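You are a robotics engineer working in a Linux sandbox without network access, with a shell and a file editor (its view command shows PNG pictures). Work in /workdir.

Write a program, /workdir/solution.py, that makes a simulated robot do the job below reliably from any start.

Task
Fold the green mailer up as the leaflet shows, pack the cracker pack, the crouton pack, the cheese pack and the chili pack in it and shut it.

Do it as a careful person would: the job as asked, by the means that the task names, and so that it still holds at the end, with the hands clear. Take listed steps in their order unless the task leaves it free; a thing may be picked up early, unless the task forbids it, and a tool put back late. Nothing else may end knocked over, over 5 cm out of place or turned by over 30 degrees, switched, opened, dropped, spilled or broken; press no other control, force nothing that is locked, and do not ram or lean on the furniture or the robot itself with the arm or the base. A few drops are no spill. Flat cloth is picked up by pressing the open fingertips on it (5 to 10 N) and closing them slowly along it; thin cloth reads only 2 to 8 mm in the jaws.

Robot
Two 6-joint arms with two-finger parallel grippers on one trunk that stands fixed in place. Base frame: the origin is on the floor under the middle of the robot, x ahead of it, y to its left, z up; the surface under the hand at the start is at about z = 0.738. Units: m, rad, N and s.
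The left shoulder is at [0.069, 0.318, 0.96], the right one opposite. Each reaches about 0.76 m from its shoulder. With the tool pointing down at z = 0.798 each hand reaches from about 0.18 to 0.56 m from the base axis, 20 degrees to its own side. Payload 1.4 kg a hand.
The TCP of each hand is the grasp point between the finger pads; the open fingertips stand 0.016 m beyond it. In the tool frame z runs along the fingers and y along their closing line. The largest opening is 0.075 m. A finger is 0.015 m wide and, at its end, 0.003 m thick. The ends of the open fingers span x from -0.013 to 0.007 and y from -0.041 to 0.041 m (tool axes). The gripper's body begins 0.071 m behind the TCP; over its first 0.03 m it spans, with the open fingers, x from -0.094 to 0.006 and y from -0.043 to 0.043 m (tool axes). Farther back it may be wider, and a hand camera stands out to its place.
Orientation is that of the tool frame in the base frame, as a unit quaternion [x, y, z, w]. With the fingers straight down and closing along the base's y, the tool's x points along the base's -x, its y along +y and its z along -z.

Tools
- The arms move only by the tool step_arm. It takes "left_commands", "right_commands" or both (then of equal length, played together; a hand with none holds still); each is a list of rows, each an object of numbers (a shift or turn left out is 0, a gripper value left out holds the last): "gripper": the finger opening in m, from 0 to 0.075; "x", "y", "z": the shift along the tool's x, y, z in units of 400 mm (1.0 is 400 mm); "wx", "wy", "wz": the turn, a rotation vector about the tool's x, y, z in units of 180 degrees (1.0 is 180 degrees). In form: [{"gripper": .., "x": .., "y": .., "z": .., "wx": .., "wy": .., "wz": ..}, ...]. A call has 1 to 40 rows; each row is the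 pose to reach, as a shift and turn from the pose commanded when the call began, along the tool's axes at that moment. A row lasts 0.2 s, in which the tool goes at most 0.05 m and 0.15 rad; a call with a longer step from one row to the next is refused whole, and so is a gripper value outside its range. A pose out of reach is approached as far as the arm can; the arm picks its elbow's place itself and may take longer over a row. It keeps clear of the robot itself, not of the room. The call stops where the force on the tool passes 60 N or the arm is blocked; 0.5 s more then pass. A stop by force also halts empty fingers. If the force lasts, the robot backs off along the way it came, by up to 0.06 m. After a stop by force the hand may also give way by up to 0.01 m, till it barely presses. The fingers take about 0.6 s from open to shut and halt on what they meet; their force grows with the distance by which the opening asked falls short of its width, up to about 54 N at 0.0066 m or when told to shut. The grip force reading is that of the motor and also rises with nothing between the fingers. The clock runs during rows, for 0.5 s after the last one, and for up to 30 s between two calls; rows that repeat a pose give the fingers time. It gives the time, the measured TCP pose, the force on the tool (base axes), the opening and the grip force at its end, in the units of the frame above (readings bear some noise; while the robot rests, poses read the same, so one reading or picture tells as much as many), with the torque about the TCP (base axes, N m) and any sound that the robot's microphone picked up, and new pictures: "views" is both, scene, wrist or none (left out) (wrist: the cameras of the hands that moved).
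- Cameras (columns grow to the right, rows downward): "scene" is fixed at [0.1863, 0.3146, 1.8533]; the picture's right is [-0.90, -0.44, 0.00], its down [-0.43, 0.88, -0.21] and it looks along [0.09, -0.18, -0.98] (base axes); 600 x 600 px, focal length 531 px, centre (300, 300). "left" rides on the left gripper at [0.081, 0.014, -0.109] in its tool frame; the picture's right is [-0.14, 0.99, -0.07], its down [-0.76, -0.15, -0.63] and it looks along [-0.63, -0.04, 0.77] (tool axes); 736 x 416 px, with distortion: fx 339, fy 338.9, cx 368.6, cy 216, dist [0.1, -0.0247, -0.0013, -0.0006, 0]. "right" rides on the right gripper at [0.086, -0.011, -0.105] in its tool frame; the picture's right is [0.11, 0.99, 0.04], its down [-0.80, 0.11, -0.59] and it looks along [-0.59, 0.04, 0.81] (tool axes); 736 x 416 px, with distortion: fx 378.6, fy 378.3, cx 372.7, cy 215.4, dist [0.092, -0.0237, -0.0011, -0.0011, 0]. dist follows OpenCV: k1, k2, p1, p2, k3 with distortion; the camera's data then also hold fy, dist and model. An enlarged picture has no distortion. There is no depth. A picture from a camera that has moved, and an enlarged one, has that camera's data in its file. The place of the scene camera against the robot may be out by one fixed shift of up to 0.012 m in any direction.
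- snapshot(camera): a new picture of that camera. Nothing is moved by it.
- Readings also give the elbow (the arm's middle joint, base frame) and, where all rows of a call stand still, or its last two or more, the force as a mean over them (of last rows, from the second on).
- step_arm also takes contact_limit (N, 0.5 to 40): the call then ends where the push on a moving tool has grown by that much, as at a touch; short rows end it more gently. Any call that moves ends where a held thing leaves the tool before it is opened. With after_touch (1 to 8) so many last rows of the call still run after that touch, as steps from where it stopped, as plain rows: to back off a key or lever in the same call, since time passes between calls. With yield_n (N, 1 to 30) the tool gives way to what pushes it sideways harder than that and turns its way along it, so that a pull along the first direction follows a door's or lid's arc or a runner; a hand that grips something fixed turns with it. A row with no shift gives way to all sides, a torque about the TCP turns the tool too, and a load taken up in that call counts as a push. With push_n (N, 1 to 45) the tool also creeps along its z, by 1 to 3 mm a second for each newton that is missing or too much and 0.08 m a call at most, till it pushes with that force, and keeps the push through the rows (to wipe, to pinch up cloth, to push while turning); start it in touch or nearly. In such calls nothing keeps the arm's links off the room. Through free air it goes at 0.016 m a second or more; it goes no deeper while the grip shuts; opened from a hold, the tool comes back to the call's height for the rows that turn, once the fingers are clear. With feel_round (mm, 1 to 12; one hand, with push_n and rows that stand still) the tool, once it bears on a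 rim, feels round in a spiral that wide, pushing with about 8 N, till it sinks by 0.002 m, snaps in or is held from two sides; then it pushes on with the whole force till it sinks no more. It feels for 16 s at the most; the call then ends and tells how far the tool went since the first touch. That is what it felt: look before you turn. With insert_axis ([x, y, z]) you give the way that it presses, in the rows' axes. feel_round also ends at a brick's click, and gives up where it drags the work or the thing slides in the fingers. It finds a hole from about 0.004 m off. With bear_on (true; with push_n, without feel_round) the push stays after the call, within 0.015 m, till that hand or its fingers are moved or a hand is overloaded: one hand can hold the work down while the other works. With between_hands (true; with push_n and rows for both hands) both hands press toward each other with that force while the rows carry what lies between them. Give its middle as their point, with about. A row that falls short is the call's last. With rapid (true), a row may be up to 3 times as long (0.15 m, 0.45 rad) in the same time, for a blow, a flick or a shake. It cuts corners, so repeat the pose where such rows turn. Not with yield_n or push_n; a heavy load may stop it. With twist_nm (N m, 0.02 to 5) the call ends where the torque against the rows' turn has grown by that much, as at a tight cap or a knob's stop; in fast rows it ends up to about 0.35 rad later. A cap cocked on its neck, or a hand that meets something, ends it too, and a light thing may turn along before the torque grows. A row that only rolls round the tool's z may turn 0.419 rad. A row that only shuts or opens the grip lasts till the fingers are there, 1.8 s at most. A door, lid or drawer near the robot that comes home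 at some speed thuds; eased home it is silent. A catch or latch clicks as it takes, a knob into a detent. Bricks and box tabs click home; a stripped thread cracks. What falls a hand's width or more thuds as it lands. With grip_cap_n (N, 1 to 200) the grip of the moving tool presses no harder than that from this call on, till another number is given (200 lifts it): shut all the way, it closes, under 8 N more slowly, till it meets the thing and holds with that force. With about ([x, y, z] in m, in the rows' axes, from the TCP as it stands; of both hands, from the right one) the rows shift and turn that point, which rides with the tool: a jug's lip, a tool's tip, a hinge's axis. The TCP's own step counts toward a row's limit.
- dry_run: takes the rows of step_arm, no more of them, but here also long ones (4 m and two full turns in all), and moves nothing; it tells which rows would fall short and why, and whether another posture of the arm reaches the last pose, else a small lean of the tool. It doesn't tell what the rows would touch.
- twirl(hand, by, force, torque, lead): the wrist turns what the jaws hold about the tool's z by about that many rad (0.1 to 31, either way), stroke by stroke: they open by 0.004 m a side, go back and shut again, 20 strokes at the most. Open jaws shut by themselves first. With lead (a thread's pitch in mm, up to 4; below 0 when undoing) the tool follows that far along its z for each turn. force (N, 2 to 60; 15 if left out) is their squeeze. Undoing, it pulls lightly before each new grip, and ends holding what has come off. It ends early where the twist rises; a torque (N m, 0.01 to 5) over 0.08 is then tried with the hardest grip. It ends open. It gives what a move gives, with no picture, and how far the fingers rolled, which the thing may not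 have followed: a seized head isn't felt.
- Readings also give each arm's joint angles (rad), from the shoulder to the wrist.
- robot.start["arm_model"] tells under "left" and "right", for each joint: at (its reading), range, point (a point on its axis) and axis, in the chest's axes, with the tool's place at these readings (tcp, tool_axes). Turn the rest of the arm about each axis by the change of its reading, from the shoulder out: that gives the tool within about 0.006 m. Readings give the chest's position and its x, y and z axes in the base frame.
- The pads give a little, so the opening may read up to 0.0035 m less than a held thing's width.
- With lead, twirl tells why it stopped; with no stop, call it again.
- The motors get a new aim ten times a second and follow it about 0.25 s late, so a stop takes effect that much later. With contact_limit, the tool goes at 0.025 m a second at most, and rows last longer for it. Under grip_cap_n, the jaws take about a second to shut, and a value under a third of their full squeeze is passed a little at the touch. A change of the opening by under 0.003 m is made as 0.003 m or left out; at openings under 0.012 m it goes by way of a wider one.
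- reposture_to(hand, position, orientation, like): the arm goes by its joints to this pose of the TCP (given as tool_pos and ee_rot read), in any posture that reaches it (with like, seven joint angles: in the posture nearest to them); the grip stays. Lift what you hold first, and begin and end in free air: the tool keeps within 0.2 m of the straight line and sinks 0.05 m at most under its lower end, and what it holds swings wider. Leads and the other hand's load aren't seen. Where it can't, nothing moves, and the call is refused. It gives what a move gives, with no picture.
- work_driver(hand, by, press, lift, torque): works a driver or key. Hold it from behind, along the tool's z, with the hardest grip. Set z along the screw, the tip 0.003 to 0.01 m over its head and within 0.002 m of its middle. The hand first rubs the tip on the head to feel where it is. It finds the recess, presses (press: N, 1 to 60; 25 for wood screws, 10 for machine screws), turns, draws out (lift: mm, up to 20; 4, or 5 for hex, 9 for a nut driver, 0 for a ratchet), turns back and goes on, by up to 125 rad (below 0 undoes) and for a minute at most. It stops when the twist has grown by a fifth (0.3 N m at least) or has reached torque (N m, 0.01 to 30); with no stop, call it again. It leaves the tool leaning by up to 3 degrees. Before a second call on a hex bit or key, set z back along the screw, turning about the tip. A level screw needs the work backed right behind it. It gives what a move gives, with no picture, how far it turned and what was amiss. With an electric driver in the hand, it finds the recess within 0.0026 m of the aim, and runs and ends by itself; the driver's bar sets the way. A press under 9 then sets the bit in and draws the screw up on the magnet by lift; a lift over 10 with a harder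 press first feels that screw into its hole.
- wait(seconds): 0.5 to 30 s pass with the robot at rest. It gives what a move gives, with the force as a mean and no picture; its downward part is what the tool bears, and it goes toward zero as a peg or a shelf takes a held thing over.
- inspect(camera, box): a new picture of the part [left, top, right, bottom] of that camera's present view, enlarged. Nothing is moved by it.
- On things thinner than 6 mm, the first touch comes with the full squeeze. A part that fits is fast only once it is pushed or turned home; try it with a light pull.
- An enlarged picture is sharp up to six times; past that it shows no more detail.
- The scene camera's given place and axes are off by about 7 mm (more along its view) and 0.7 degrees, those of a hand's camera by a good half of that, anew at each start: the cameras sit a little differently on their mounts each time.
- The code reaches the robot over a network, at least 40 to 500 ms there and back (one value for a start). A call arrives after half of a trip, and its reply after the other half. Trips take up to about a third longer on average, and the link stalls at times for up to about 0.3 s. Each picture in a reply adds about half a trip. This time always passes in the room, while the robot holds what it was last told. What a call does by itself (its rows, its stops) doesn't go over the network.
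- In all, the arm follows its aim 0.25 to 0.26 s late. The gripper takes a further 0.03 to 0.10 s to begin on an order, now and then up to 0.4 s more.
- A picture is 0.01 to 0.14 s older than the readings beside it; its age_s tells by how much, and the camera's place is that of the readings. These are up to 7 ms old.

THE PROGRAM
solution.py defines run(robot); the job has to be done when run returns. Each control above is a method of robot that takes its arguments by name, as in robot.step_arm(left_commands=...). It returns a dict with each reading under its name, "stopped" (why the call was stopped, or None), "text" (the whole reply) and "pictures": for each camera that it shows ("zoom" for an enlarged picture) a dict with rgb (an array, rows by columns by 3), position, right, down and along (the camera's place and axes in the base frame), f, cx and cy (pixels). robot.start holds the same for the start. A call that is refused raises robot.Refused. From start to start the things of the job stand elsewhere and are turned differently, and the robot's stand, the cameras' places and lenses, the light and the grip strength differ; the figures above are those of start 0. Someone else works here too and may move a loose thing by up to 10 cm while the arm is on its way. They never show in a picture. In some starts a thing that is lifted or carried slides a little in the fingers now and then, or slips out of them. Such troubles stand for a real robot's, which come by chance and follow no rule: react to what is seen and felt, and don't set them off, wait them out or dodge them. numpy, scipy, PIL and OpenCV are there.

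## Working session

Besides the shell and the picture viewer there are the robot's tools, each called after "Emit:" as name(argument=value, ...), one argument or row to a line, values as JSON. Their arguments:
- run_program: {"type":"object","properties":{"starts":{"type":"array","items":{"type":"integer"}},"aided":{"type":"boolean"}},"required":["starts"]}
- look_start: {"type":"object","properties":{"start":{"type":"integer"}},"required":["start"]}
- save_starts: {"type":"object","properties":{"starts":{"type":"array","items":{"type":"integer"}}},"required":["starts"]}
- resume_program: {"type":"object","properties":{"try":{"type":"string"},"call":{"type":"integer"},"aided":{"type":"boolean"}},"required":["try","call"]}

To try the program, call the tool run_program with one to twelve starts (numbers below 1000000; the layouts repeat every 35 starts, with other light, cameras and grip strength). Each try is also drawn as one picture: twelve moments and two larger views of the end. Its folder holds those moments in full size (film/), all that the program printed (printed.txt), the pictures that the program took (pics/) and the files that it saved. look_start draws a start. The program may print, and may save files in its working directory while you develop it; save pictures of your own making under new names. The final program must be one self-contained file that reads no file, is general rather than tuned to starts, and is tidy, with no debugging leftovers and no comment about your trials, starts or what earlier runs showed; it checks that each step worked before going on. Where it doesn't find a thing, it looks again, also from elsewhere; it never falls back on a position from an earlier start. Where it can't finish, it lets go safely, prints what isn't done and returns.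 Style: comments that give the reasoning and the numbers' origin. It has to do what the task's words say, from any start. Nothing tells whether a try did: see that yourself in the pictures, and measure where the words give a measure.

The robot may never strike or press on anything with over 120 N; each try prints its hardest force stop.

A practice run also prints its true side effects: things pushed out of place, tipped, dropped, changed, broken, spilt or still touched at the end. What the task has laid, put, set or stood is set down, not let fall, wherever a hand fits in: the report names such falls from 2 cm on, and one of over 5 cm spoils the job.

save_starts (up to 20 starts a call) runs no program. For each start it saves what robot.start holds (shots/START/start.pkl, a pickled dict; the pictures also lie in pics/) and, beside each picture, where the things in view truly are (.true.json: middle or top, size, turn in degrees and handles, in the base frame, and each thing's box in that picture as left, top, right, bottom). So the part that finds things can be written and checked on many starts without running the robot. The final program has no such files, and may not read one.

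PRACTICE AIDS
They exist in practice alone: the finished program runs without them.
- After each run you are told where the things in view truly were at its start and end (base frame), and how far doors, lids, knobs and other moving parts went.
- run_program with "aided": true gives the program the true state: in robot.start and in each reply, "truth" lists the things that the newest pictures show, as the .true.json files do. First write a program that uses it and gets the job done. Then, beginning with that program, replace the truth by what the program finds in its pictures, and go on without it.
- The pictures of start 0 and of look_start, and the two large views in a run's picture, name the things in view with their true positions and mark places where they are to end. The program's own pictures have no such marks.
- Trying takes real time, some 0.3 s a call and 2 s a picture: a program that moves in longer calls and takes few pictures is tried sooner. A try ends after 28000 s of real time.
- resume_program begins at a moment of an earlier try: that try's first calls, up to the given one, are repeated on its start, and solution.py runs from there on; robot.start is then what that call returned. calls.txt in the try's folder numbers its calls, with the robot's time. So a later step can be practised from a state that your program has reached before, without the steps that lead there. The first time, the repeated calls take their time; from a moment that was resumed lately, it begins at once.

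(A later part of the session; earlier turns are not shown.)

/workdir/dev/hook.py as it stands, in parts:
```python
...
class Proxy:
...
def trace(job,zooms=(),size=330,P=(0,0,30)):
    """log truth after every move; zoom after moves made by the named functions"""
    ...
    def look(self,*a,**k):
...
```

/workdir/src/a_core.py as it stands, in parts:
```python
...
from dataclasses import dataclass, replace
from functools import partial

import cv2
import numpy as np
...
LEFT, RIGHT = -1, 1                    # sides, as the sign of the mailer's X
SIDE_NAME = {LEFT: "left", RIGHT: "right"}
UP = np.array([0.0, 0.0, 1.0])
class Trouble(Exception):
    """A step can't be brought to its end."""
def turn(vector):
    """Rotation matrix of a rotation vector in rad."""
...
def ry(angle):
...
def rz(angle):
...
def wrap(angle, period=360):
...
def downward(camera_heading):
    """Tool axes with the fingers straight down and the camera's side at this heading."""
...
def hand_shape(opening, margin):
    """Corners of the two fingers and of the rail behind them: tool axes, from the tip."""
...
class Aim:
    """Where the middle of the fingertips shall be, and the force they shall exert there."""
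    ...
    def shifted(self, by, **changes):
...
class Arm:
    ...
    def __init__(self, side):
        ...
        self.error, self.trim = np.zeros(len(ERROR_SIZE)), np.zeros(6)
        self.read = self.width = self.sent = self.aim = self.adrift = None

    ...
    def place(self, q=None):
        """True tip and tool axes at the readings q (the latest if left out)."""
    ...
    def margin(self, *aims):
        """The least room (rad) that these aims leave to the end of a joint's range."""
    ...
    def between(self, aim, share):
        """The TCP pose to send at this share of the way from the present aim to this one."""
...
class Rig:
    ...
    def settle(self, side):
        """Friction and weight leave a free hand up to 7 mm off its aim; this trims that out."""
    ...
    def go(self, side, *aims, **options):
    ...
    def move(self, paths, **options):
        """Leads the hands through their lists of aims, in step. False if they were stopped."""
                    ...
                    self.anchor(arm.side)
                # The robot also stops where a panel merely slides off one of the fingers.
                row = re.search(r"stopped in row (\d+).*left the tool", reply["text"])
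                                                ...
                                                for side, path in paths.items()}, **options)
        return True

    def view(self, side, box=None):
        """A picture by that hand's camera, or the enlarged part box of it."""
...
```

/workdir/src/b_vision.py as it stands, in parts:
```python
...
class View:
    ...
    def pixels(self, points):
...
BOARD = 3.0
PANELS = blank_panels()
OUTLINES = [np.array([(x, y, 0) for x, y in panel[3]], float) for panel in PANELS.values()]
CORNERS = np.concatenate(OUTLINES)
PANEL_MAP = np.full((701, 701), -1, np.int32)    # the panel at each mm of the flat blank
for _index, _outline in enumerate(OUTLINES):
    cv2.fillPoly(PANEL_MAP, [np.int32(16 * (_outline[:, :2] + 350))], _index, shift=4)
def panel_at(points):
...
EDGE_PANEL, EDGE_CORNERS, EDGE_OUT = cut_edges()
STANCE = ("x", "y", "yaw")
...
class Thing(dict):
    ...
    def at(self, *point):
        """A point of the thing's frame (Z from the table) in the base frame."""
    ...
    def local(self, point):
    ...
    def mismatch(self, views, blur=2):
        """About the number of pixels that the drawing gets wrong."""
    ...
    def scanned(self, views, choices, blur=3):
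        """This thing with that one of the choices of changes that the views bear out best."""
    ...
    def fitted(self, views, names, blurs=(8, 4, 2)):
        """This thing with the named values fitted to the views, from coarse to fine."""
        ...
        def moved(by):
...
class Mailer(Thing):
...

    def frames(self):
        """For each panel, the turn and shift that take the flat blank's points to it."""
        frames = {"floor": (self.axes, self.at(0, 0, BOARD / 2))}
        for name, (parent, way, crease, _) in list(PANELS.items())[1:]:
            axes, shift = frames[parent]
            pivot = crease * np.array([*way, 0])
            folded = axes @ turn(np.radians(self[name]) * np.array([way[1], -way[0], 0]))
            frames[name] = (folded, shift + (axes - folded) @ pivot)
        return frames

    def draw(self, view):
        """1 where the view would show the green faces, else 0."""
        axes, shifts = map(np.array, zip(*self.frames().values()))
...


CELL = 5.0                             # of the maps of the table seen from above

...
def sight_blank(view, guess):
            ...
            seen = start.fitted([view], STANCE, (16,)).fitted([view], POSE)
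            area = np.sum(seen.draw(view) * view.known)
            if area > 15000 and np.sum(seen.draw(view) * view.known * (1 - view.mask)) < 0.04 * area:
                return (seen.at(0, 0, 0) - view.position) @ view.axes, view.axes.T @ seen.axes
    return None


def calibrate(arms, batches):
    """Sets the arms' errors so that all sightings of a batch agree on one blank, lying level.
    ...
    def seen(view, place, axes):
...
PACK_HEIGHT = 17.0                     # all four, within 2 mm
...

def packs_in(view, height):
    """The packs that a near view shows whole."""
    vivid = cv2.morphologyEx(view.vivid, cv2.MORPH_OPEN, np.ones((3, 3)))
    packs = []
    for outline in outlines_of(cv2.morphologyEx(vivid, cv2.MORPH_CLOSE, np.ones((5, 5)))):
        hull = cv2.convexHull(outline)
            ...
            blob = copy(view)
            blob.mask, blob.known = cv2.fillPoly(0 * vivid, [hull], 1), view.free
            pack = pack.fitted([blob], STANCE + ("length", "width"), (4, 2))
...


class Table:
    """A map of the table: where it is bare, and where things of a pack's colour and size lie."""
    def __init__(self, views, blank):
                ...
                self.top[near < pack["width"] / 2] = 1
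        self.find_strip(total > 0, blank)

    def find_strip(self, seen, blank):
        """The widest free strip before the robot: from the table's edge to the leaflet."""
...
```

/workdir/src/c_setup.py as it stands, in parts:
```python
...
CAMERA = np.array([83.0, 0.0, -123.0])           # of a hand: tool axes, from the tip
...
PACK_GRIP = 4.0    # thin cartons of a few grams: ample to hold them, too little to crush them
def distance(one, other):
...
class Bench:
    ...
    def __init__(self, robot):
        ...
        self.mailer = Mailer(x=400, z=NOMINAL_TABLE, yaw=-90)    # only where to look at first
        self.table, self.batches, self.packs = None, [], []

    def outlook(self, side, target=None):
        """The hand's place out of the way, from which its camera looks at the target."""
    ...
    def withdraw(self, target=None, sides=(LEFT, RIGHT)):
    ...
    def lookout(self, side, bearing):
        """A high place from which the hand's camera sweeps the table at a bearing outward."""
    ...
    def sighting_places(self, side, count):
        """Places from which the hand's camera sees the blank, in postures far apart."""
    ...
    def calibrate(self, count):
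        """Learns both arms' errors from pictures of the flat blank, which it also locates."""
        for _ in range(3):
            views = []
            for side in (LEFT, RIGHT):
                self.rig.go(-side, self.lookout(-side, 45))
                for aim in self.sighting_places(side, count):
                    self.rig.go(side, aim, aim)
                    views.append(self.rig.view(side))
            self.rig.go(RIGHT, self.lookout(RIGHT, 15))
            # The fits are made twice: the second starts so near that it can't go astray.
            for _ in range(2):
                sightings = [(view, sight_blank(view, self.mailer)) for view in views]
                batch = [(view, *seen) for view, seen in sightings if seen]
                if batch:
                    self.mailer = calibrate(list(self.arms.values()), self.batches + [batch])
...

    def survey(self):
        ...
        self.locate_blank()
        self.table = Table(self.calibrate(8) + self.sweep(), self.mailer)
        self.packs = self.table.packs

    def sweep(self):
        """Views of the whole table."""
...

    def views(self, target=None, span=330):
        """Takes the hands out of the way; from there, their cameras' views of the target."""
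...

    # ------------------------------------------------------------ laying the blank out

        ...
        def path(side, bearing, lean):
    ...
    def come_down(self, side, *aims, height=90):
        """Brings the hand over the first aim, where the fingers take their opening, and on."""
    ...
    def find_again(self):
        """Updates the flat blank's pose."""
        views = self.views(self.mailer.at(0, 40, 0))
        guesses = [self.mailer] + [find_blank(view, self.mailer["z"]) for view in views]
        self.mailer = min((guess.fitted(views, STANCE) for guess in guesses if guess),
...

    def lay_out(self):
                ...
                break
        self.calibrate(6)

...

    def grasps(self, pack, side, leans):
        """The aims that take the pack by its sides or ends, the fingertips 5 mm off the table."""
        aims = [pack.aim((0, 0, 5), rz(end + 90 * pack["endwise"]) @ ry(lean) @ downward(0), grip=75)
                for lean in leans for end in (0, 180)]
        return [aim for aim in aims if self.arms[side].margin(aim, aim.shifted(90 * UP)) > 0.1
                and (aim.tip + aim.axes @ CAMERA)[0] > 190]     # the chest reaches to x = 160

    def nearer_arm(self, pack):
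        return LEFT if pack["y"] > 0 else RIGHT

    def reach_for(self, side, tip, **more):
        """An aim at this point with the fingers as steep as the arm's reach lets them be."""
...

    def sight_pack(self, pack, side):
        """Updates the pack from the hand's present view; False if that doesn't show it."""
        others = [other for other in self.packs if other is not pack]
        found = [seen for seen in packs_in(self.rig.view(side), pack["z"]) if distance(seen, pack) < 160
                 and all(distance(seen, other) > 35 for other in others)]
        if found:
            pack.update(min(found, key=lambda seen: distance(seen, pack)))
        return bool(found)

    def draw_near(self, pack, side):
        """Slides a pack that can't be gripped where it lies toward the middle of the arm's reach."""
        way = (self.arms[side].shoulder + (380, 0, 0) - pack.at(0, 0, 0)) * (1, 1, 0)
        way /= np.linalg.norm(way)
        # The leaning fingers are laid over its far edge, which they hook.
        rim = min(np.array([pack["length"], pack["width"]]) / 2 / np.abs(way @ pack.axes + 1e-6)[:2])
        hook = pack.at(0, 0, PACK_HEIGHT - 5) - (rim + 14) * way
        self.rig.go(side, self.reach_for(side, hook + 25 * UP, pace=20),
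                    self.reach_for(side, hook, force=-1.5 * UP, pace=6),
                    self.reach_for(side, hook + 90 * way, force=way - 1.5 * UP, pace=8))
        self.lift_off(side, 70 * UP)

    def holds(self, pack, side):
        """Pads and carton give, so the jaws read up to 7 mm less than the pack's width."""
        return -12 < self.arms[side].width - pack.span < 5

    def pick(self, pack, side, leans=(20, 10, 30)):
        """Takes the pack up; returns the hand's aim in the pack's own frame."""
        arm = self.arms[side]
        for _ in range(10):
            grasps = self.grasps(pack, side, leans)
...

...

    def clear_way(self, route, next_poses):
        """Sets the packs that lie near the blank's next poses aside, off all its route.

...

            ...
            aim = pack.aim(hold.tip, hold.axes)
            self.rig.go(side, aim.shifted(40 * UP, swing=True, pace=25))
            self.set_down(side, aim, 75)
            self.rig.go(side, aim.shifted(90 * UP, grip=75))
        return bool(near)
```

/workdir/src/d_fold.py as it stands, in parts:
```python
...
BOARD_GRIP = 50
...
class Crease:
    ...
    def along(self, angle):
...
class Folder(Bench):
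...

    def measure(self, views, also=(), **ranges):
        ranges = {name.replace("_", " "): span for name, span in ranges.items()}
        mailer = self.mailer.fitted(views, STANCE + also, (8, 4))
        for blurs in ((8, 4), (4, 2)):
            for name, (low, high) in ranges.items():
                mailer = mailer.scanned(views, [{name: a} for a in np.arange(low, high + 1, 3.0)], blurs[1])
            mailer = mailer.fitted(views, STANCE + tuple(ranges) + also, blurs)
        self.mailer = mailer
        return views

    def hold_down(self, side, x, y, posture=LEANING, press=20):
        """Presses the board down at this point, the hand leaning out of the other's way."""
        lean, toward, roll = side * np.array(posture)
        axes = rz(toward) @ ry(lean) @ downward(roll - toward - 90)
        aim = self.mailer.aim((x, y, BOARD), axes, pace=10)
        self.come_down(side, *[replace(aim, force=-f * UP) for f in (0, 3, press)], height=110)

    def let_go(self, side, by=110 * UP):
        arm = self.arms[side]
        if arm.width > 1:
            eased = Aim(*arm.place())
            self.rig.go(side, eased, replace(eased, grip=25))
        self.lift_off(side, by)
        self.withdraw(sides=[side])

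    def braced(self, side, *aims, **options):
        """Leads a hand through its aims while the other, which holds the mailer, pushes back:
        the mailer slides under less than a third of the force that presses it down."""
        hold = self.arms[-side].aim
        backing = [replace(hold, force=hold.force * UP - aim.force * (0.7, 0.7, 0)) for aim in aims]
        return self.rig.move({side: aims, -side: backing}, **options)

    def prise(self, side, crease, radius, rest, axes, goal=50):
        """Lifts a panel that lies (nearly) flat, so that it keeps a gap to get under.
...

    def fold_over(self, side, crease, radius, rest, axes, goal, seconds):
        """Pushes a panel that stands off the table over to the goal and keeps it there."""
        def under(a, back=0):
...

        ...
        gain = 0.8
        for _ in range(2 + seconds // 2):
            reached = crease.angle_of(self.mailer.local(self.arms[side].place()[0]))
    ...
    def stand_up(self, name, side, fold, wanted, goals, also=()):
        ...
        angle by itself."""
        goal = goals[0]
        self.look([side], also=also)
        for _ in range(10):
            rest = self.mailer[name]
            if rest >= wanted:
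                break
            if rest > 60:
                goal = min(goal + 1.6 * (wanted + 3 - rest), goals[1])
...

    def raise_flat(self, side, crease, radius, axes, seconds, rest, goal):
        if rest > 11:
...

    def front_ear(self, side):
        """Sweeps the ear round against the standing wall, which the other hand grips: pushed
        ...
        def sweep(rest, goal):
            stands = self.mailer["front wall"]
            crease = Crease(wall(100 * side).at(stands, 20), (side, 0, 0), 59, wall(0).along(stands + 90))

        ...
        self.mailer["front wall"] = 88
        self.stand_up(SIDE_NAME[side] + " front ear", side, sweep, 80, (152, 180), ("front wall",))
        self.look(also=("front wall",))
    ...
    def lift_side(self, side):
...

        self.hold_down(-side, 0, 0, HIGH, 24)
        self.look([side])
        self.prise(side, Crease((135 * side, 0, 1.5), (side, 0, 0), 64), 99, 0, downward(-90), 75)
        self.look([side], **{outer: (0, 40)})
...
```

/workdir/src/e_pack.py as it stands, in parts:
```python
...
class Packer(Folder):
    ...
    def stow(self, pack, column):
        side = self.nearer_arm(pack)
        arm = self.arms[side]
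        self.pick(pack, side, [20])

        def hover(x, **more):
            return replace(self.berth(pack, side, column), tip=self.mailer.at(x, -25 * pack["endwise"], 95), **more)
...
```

View /workdir/tmp/z.png

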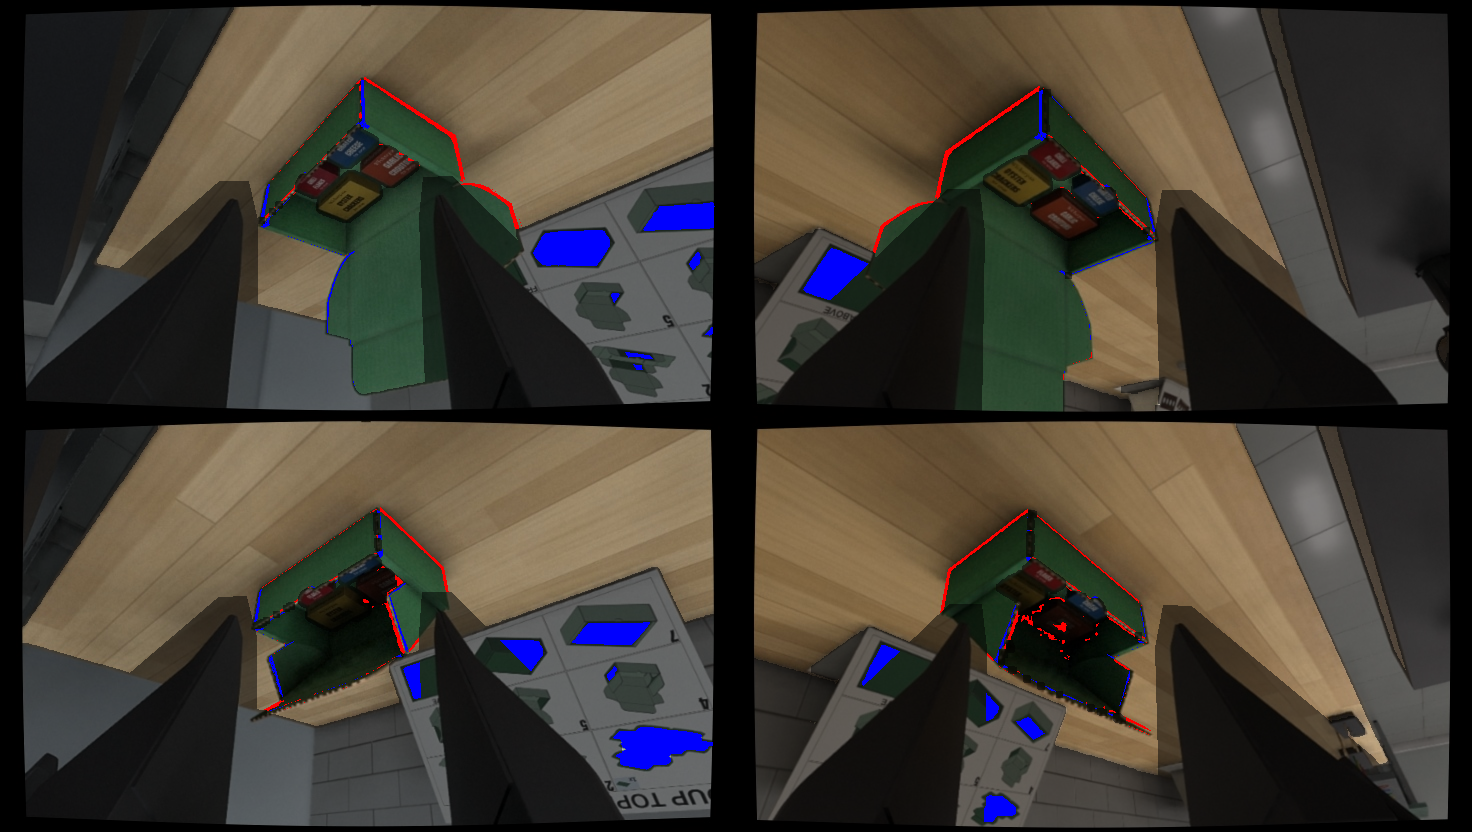

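```bash
cd /workdir && cp -r src tmp/src_060 && python3 - <<'E'
def sub(f,a,b,new):
    s=open(f).read();i=s.index(a);j=s.index(b,i) if b else len(s);open(f,'w').write(s[:i]+new+s[j:])
def rep(f,a,b):
    s=open(f).read();assert s.count(a)==1,(a,s.count(a));open(f,'w').write(s.replace(a,b))
open('dev/ed.py','w').write('''def sub(f,a,b,new):
    f=F[f];s=open(f).read();assert s.count(a)==1,(a,s.count(a));i=s.index(a);j=s.index(b,i) if b else len(s);open(f,'w').write(s[:i]+new+s[j:])
def rep(f,a,b):
    f=F[f];s=open(f).read();assert s.count(a)==1,(a,s.count(a));open(f,'w').write(s.replace(a,b))
import glob
F={x[4]:x for x in glob.glob('src/*.py')};F['h']='dev/hook.py'
''')
exec(open('dev/ed.py').read())
# ---- vision
sub('b','    def draw(self, view):\n        """1 where','CELL = 5.0','''    def crossed(self, starts, ends):
        """For each panel and each of these lines, whether the line passes through the panel."""
        axes, shifts = self.frames()
        starts, ends = ((points - shifts[:, None]) @ axes for points in (starts, ends))
        share = starts[..., 2] / (starts[..., 2] - ends[..., 2] + 1e-9)
        hits = panel_at(starts + share[..., None] * (ends - starts))
        return (hits == PANEL_NUMBERS) & (share > 0) & (share < 1)

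    def draw(self, view):
        """1 where the view would show the green faces, else 0."""
        axes, shifts = self.frames()
        image = np.zeros(view.mask.shape, np.uint8)
        for outline, frame, shift in zip(OUTLINES, axes, shifts):
            for face in (-BOARD / 2, BOARD / 2):
                corners = view.pixels((outline + face * UP) @ frame.T + shift)
                cv2.fillPoly(image, [np.int32(16 * corners)], 1, shift=4)
        # Cut edges are tan. One shows if it faces the camera and no other panel lies between.
        quads = EDGE_CORNERS @ axes[EDGE_PANEL].transpose(0, 2, 1) + shifts[EDGE_PANEL, None]
        eyes = np.einsum("pi,pij->pj", view.position - shifts, axes)
        facing = np.sum((eyes[EDGE_PANEL] - EDGE_CORNERS.mean(1)) * EDGE_OUT, 1) > 0
        quads, others = quads[facing], EDGE_PANEL[facing] != PANEL_NUMBERS
        hidden = (self.crossed(quads.mean(1), view.position) & others).any(0)
        if not hidden.all():
            cv2.fillPoly(image, np.int32(16 * view.pixels(quads[~hidden])), 0, shift=4)
        return image

    def doubt(self, views):
        """The share of its drawing that the views don't show as board; all, if they hide it."""
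        drawn = [self.draw(view) * view.known for view in views]
        green = sum(np.sum(part * view.mask) for part, view in zip(drawn, views))
        return 1 - green / max(sum(map(np.sum, drawn)), 4000)

    def in_way_of(self, aim):
        """Whether the hand would come within 3 mm of the board at this aim."""
        return any(self.crossed(*(aim.tip + part @ aim.axes.T)[np.triu_indices(len(part), 1), :]).any()
                   for part in hand_shape(aim.grip, 3))


''')
sub('b','    def frames(self):','    def crossed','''    def frames(self):
        """The turns and the shifts that take the flat blank's points to each panel."""
        frames = {"floor": (self.axes, self.at(0, 0, BOARD / 2))}
        for name, (parent, way, crease, _) in list(PANELS.items())[1:]:
            axes, shift = frames[parent]
            pivot = crease * np.array([*way, 0])
            folded = axes @ turn(np.radians(self[name]) * np.array([way[1], -way[0], 0]))
            frames[name] = (folded, shift + (axes - folded) @ pivot)
        return [np.array(column) for column in zip(*frames.values())]

''')
rep('b','CORNERS = np.concatenate(OUTLINES)\n','CORNERS = np.concatenate(OUTLINES)\nPANEL_NUMBERS = np.arange(len(PANELS))[:, None]\n')
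rep('b','''            area = np.sum(seen.draw(view) * view.known)
            if area > 15000 and np.sum(seen.draw(view) * view.known * (1 - view.mask)) < 0.04 * area:
''','''            if np.sum(seen.draw(view) * view.known) > 15000 and seen.doubt([view]) < 0.04:
''')
sub('b','def packs_in(view, height):','    packs = []\n','''def packs_in(view, height, without=()):
    """The packs that a near view shows whole on ground of this height, less the given ones."""
    clear = view.free
    for pack in without:
        clear = clear * (1 - cv2.dilate(pack.draw(view), np.ones((11, 11))))
    vivid = cv2.morphologyEx(view.vivid * clear, cv2.MORPH_OPEN, np.ones((3, 3)))
''')
rep('b','[hull], 1), view.free','[hull], 1), clear')
rep('b','''        self.find_strip(total > 0, blank)

    def find_strip(self, seen, blank):''','''        self.find_strip(total > 0, blank)

    def find_strip(self, seen, blank):''')
# ---- core
rep('a','self.read = self.width = self.sent = self.aim = self.adrift = None','self.read = self.width = self.sent = self.aim = self.adrift = self.lost_at = None')
sub('a',"                # The robot also stops where a panel","        return True\n\n    def view",'''                # The robot stops where it loses a thing, or where a panel slides off one finger.
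                row = re.search(r"stopped in row (\\d+).*left the tool", reply["text"])
                if not row:
                    return False
                for arm in arms:
                    arm.lost_at = arm.place()[0]
                stage = stages[first + int(row[1]) - 1]
                return self.move({side: path[stage:] or path[-1:] for side, path in paths.items()},
                                 **options)
''')
# ---- setup
rep('c','''                for aim in self.sighting_places(side, count):''','''                for aim in self.sighting_places(side, count) + [self.outlook(side)]:''')
rep('c','self.calibrate(8)','self.calibrate(7)');rep('c','self.calibrate(6)','self.calibrate(5)')
sub('c','    def views(self, target=None','    # ------------------------------------------------------------ laying','')
rep('c','''        views = self.views(self.mailer.at(0, 40, 0))
''','''        self.withdraw(self.mailer.at(0, 40, 0))
        views = [self.rig.view(side) for side in self.arms]
''')
sub('c','    def grasps(self','    def nearer_arm','''    def grasps(self, pack, side, leans):
        """The aims that take the pack by its sides or ends, the fingertips 5 mm off the ground."""
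        aims = [pack.aim((0, 0, 5), rz(end + 90 * pack["endwise"]) @ ry(lean) @ downward(0), grip=75)
                for lean in leans for end in (0, 180)]
        return [aim for aim in aims if self.arms[side].margin(aim, aim.shifted(90 * UP)) > 0.1
                and (aim.tip + aim.axes @ CAMERA)[0] > 190      # the chest reaches to x = 160
                and not self.mailer.in_way_of(aim)]

''')
sub('c','    def sight_pack(self','    def draw_near','''    def sight_pack(self, pack, side):
        """Updates the pack from the hand's present view; False if that doesn't show it."""
        others = [other for other in self.packs if other is not pack]
        found = packs_in(self.rig.view(side), pack["z"], [other for other in others if other["stowed"]])
        found = [seen for seen in found if distance(seen, pack) < 160
                 and all(distance(seen, other) > 35 for other in others if not other["stowed"])]
        if found:
            pack.update(min(found, key=lambda seen: distance(seen, pack)))
        return bool(found)

    def stray_packs(self, known):
        """Searches the whole table for packs other than the known ones."""
        return [seen for seen in Table(self.sweep(), self.mailer).packs
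                if distance(seen, self.mailer) > 85 and all(distance(seen, pack) > 45 for pack in known)]

    def approach(self, pack, side, leans):
        """Looks at the pack from over it, or else from farther off. False if it isn't seen."""
        grasps = self.grasps(pack, side, leans)
        over = grasps[0] if grasps else self.reach_for(side, pack.at(0, 0, PACK_HEIGHT), grip=75)
        over = over.shifted(over.axes @ (22, 0, -85))
        while self.mailer.in_way_of(over.shifted(-15 * UP)):
            over = over.shifted(15 * UP)
        self.rig.go(side, replace(over, swing=True), over)
        if self.sight_pack(pack, side):
            return True
        self.withdraw(pack.at(0, 0, 0), [side])
        return self.sight_pack(pack, side)

''')
sub('c','    def pick(self','    def clear_way','''    def pick(self, pack, leans=(20, 10, 30)):
        """Takes the pack up; returns the hand's side, and its aim in the pack's own frame."""
        for _ in range(14):
            side, before = self.nearer_arm(pack), copy(pack)
            arm = self.arms[side]
            if self.arms[-side].aim.tip[2] < pack["z"] + 150:
                self.withdraw(sides=[-side])
            if not self.approach(pack, side, leans):
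                strays = self.stray_packs([other for other in self.packs if other is not pack])
                if not strays:
                    raise Trouble("a pack is no longer to be seen")
                found = min(strays, key=lambda seen: distance(seen, pack))
                pack.update({name: found[name] for name in STANCE})
                continue
            if distance(pack, before) > 15 or abs(wrap(pack["yaw"] - before["yaw"], 180)) > 15:
                continue
            grasps = self.grasps(pack, side, leans)
            if not grasps:
                self.draw_near(pack, side)
                continue
            grasp = max(grasps, key=lambda aim: np.trace(aim.axes.T @ arm.aim.axes))
            self.rig.go(side, grasp.shifted(30 * UP, swing=True), grasp.shifted(24 * UP))
            self.rig.settle(side)
            self.rig.go(side, replace(grasp, pace=10), grasp)
            # A finger that has come down on the pack stands 12 mm too high.
            if arm.place()[0][2] < grasp.tip[2] + 8:
                shut = replace(grasp, grip=0, pace=15)
                self.rig.go(side, shut, grip_cap_n=PACK_GRIP)
                if self.holds(pack, side):
                    self.rig.go(side, shut.shifted(15 * UP))
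                    if self.holds(pack, side):
                        self.load, arm.lost_at = (side, shut), None
                        return side, Aim(pack.local(grasp.tip), pack.axes.T @ grasp.axes)
                self.set_down(side, shut, 75)
            self.rig.go(side, grasp.shifted(45 * UP))
        raise Trouble("a pack won't be picked up")

    def carry(self, pack, side, *aims):
        """Leads the held pack along. False if it slips out; it is then to be sought there."""
        arm = self.arms[side]
        self.rig.go(side, *aims)
        if not self.holds(pack, side):
            pack["x"], pack["y"], _ = arm.place()[0] if arm.lost_at is None else arm.lost_at
            self.load = None
        return self.holds(pack, side)

    def set_down(self, side, aim, opening):
        """Lowers the held pack toward this aim till it bears on something, and lets go.

        A free hand lags by up to 3 mm; 5 mm of lag are about 1 N more on the pack."""
        arm = self.arms[side]
        for height in range(12, -13, -4):
            self.rig.go(side, aim.shifted(height * UP, pace=12))
            if arm.place()[0][2] > arm.aim.tip[2] + 5:
                break
        self.rig.go(side, replace(arm.aim, grip=opening))
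        self.load = None
        self.rig.go(side, arm.aim.shifted(32 * UP, pace=10))

''')
rep('c','''            side = self.nearer_arm(pack)
            arm = self.arms[side]
            self.rig.go(-side, self.lookout(-side, 15))
            hold = self.pick(pack, side)
''','''            side, hold = self.pick(pack)
            arm = self.arms[side]
''')
rep('c','''            self.rig.go(side, aim.shifted(40 * UP, swing=True, pace=25))
            self.set_down(side, aim, 75)
''','''            if self.carry(pack, side, arm.aim.shifted(20 * UP), aim.shifted(35 * UP, swing=True, pace=25)):
                self.set_down(side, aim, 75)
''')
rep('c','''        self.table, self.batches, self.packs = None, [], []
''','''        self.table, self.batches, self.packs = None, [], []
        self.load = None               # the hand that holds a pack, and the aim it took it up at
''')
# ---- fold
sub('d','    def measure(self','    def let_go','''    def measure(self, views, also=(), **ranges):
        ranges = {name.replace("_", " "): span for name, span in ranges.items()}
        angles = [dict(zip(ranges, values)) for values in product(
            *(np.arange(low, high + 1, 3.0 * len(ranges)) for low, high in ranges.values()))]

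        def fit(mailer):
            mailer = mailer.scanned(views, angles, 4).fitted(views, STANCE + tuple(ranges) + also, (8, 4))
            return mailer.scanned(views, angles, 2).fitted(views, STANCE + tuple(ranges) + also, (4, 2))

        fits = [fit(self.mailer)]
        # A true fit leaves a doubt of 0.1 at most. With more, the mailer may have been moved.
        if fits[0].doubt(views) > 0.13:
            stances = [{name: self.mailer[name] + d for name, d in zip(STANCE, by)}
                       for by in product(range(-120, 121, 30), range(-120, 121, 30), range(-40, 41, 20))]
            fits.append(fit(self.mailer.scanned(views, stances, 12).fitted(views, STANCE, (12, 8))))
        self.mailer = min(fits, key=lambda mailer: mailer.mismatch(views))
        return views

    def hold_down(self, side, point, posture=LEANING, press=20):
        """Presses the board down at this point, the hand leaning out of the other's way."""
        lean, toward, roll = side * np.array(posture)
        axes = rz(toward) @ ry(lean) @ downward(roll - toward - 90)
        for _ in range(4):
            aim = self.mailer.aim((*point, BOARD), axes, pace=10)
            self.come_down(side, *[replace(aim, force=-f * UP) for f in (0, 3, press)], height=110)
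            self.look([-side])
            if np.linalg.norm(self.mailer.at(*point, BOARD) - aim.tip) < 20:
                return
            self.let_go(side)
            self.look()
        raise Trouble("the mailer won't stay under the hand that holds it")

''')
rep('a','from functools import partial\n','from functools import partial\nfrom itertools import product\n')
rep('d','''        goal = goals[0]
        self.look([side], also=also)
''','''        goal = goals[0]
''')
rep('d','''            if rest >= wanted:
                break
''','''            if rest >= wanted - 4 * (goal == goals[1]):
                break
''')
rep('d','def fold_over(self, side, crease, radius, rest, axes, goal, seconds):\n        """Pushes a panel that stands off the table over to the goal and keeps it there."""','def fold_over(self, side, crease, radius, rest, axes, goal):\n        """Pushes a panel that stands off the table over to the goal."""')
rep('d','range(2 + seconds // 2)','range(3)')
sub('d','    def raise_flat','    def front_ear','''    def raise_flat(self, side, crease, radius, axes, rest, goal):
        """From 11 degrees on, a panel's edge stands high enough for a fingertip to pass under."""
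        if rest > 11:
            self.fold_over(side, crease, radius, rest, ry(15 * side) @ axes, goal)
        else:
            self.prise(side, crease, radius, max(rest, 0), axes)

    def front_wall(self):
        crease = Crease((-25, -64, 1.5), (0, -1, 0), 200)
        fold = partial(self.raise_flat, LEFT, crease, 62.4, downward(180))
        self.hold_down(RIGHT, (18, 30), LOW, 32)
        # Past 137 degrees its ears would meet the flat side walls.
        self.stand_up("front wall", LEFT, fold, 77, (135, 137))

    def back_ear(self, side):
        crease = Crease((100 * side, 90, 1.5), (side, 0, 0), 59)
        fold = partial(self.raise_flat, side, crease, 59.5, downward(-90))
        # The second time, the holding hand has to keep clear of the ear that stands already.
        self.hold_down(-side, *(((0, 90), LEANING) if side == LEFT else ((-55, 90), STEEP)))
        self.stand_up(SIDE_NAME[side] + " back ear", side, fold, 80, (155, 172))

''')
sub('d','''        stands = self.mailer["front wall"]
        self.come_down(-side''','''        self.stand_up(SIDE_NAME[side] + " front ear"''','''        for _ in range(3):
            stands = self.mailer["front wall"]
            self.come_down(-side, grip(stands, grip=36), height=65)
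            if self.pinch(-side):
                break
            self.let_go(-side)
            self.look(front_wall=(40, 110))
        else:
            raise Trouble("the front wall won't be gripped")
        self.rig.go(-side, grip(88), grip(88, 10))
        self.mailer["front wall"] = 88
        self.look([side], also=("front wall",))
''')
rep('d','    def let_go(self','''    def pinch(self, side):
        """Shuts the fingers where they are; tells whether there is board between them."""
        arm = self.arms[side]
        self.rig.go(side, *[replace(arm.aim, grip=0)] * 2, grip_cap_n=BOARD_GRIP)
        return 0.8 < arm.width < 8

    def let_go(self''')
rep('d','''        self.hold_down(-side, 0, 0, HIGH, 24)
        self.look([side])
''','''        self.hold_down(-side, (0, 0), HIGH, 24)
''')
E
grep -n "w[0-9]* " runs/052*/log.txt runs/043*/log.txt runs/035*/log.txt | grep back_wall | cut -c1-140 | head -20; tail -3 runs/0{18,30,32,35,53,54}*/log.txt | grep real
```

```text
runs/043_start8/log.txt:2: #340 back_wall:22 l tip[-99 96 37] off[1 1 3] w30 F[0.1 -0.1 -1.6] d(-1 -3 0) fw=80 lbe=88 lfe=90 liw=1 low=42 lw
runs/043_start8/log.txt:3: #341 back_wall:23 l tip[-100 94 32] off[0 -1 -1] w2 F[0. 0. -3.5] d(-2 -3 0) fw=80 lbe=90 lfe=90 liw=1 low=42 lwt
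runs/043_start8/log.txt:4: #345 back_wall:22 r tip[101 94 31] off[1 -1 -2] w29 F[0.1 -0.1 1.5] d(-2 -3 0) lbe=90 liw=1 low=42 lwt=26 rbe=87 
runs/043_start8/log.txt:5: #346 back_wall:23 r tip[100 95 30] off[0 0 -3] w2 F[0.3 -0.2 -1.5] d(-2 -3 0) lbe=90 liw=1 low=42 lwt=26 rbe=90 r
runs/043_start8/log.txt:6: #347 back_wall:27 l tip[-100 67 43] off[0 -1 -2] w2 F[-0. 0.5 -3.6] d(-2 -4 0) lbe=90 lfe=90 liw=1 low=42 lwt=26 
runs/043_start8/log.txt:7: #348 back_wall:20 l tip[-100 59 48] off[0 0 2] w30 F[-0.1 -0. -0.1] d(-2 -4 0) lbe=88 liw=1 low=42 lwt=26 rbe=89 
runs/043_start8/log.txt:8: #349 back_wall:23 l tip[-100 61 46] off[0 2 0] w2 F[0.2 -0.3 -4.5] d(-2 -4 0) lbe=90 liw=1 low=42 lwt=26 rbe=89 r
runs/043_start8/log.txt:9: #350 back_wall:20 r tip[101 59 45] off[1 0 -1] w30 F[0.1 0. 2.4] d(-2 -4 0) lbe=90 liw=1 low=42 lwt=26 rbe=87 riw
runs/043_start8/log.txt:10: #351 back_wall:23 r tip[100 60 44] off[0 1 -2] w2 F[0.1 -0. -3.2] d(-2 -4 0) lbe=90 liw=1 low=42 lwt=26 rbe=90 r
runs/043_start8/log.txt:11: #352 back_wall:27 l tip[-100 30 31] off[0 0 1] w2 F[0.2 0.4 -4.7] d(-3 -3 0) lbe=91 lfe=90 liw=1 low=42 lwt=26 r
runs/043_start8/log.txt:12: #353 back_wall:20 l tip[-100 26 30] off[0 0 0] w30 F[0. -0. -0.1] d(-3 -3 0) lbe=89 lfe=90 liw=1 low=42 lwt=26 r
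runs/043_start8/log.txt:13: #354 back_wall:23 l tip[-101 27 29] off[-1 0 0] w2 F[0.2 0. -4.2] d(-2 -3 0) lbe=91 lfe=90 liw=1 low=42 lwt=26 r
runs/043_start8/log.txt:14: #355 back_wall:20 r tip[100 25 28] off[0 -1 -1] w30 F[0.1 -0.1 0.4] d(-2 -2 0) lbe=91 lfe=90 liw=1 low=42 lwt=26
runs/043_start8/log.txt:15: #356 back_wall:23 r tip[101 26 28] off[1 -1 -2] w2 F[0.1 -0.2 -3.1] d(-2 -2 0) lbe=91 lfe=90 liw=1 low=42 lwt=26
runs/043_start8/log.txt:16: #357 back_wall:27 l tip[-98 21 23] off[2 -2 -1] w2 F[-0.3 0.8 -4.2] d(2 -1 1) TILT1 lbe=89 lfe=90 liw=1 low=42 l
runs/035_start8/log.txt:21: #341 back_wall:22 l tip[-100 95 36] off[0 1 3] w30 F[0. -0.1 -0.9] d(-0 -3 0) fw=80 lbe=88 lfe=90 liw=1 low=42 l
runs/035_start8/log.txt:22: #342 back_wall:23 l tip[-99 95 35] off[1 0 2] w2 F[-0.1 -0.1 -3.6] d(-1 -3 0) fw=80 lbe=89 lfe=90 liw=1 low=42 l
runs/035_start8/log.txt:23: #346 back_wall:22 r tip[100 93 34] off[0 -2 0] w29 F[0. 0.2 0.7] d(-1 -3 0) lbe=90 liw=1 low=42 lwt=26 rbe=87 ro
runs/035_start8/log.txt:24: #347 back_wall:23 r tip[100 93 33] off[0 -2 -1] w2 F[0.1 0.3 -3.8] d(-1 -3 0) lbe=90 liw=1 low=42 lwt=26 rbe=90 
runs/035_start8/log.txt:25: #348 back_wall:27 l tip[-100 66 47] off[0 -2 2] w2 F[0.1 1.2 -4.7] d(-1 -4 0) lbe=90 lfe=90 liw=1 low=42 lwt=26 tail: option used in invalid context -- 3
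```

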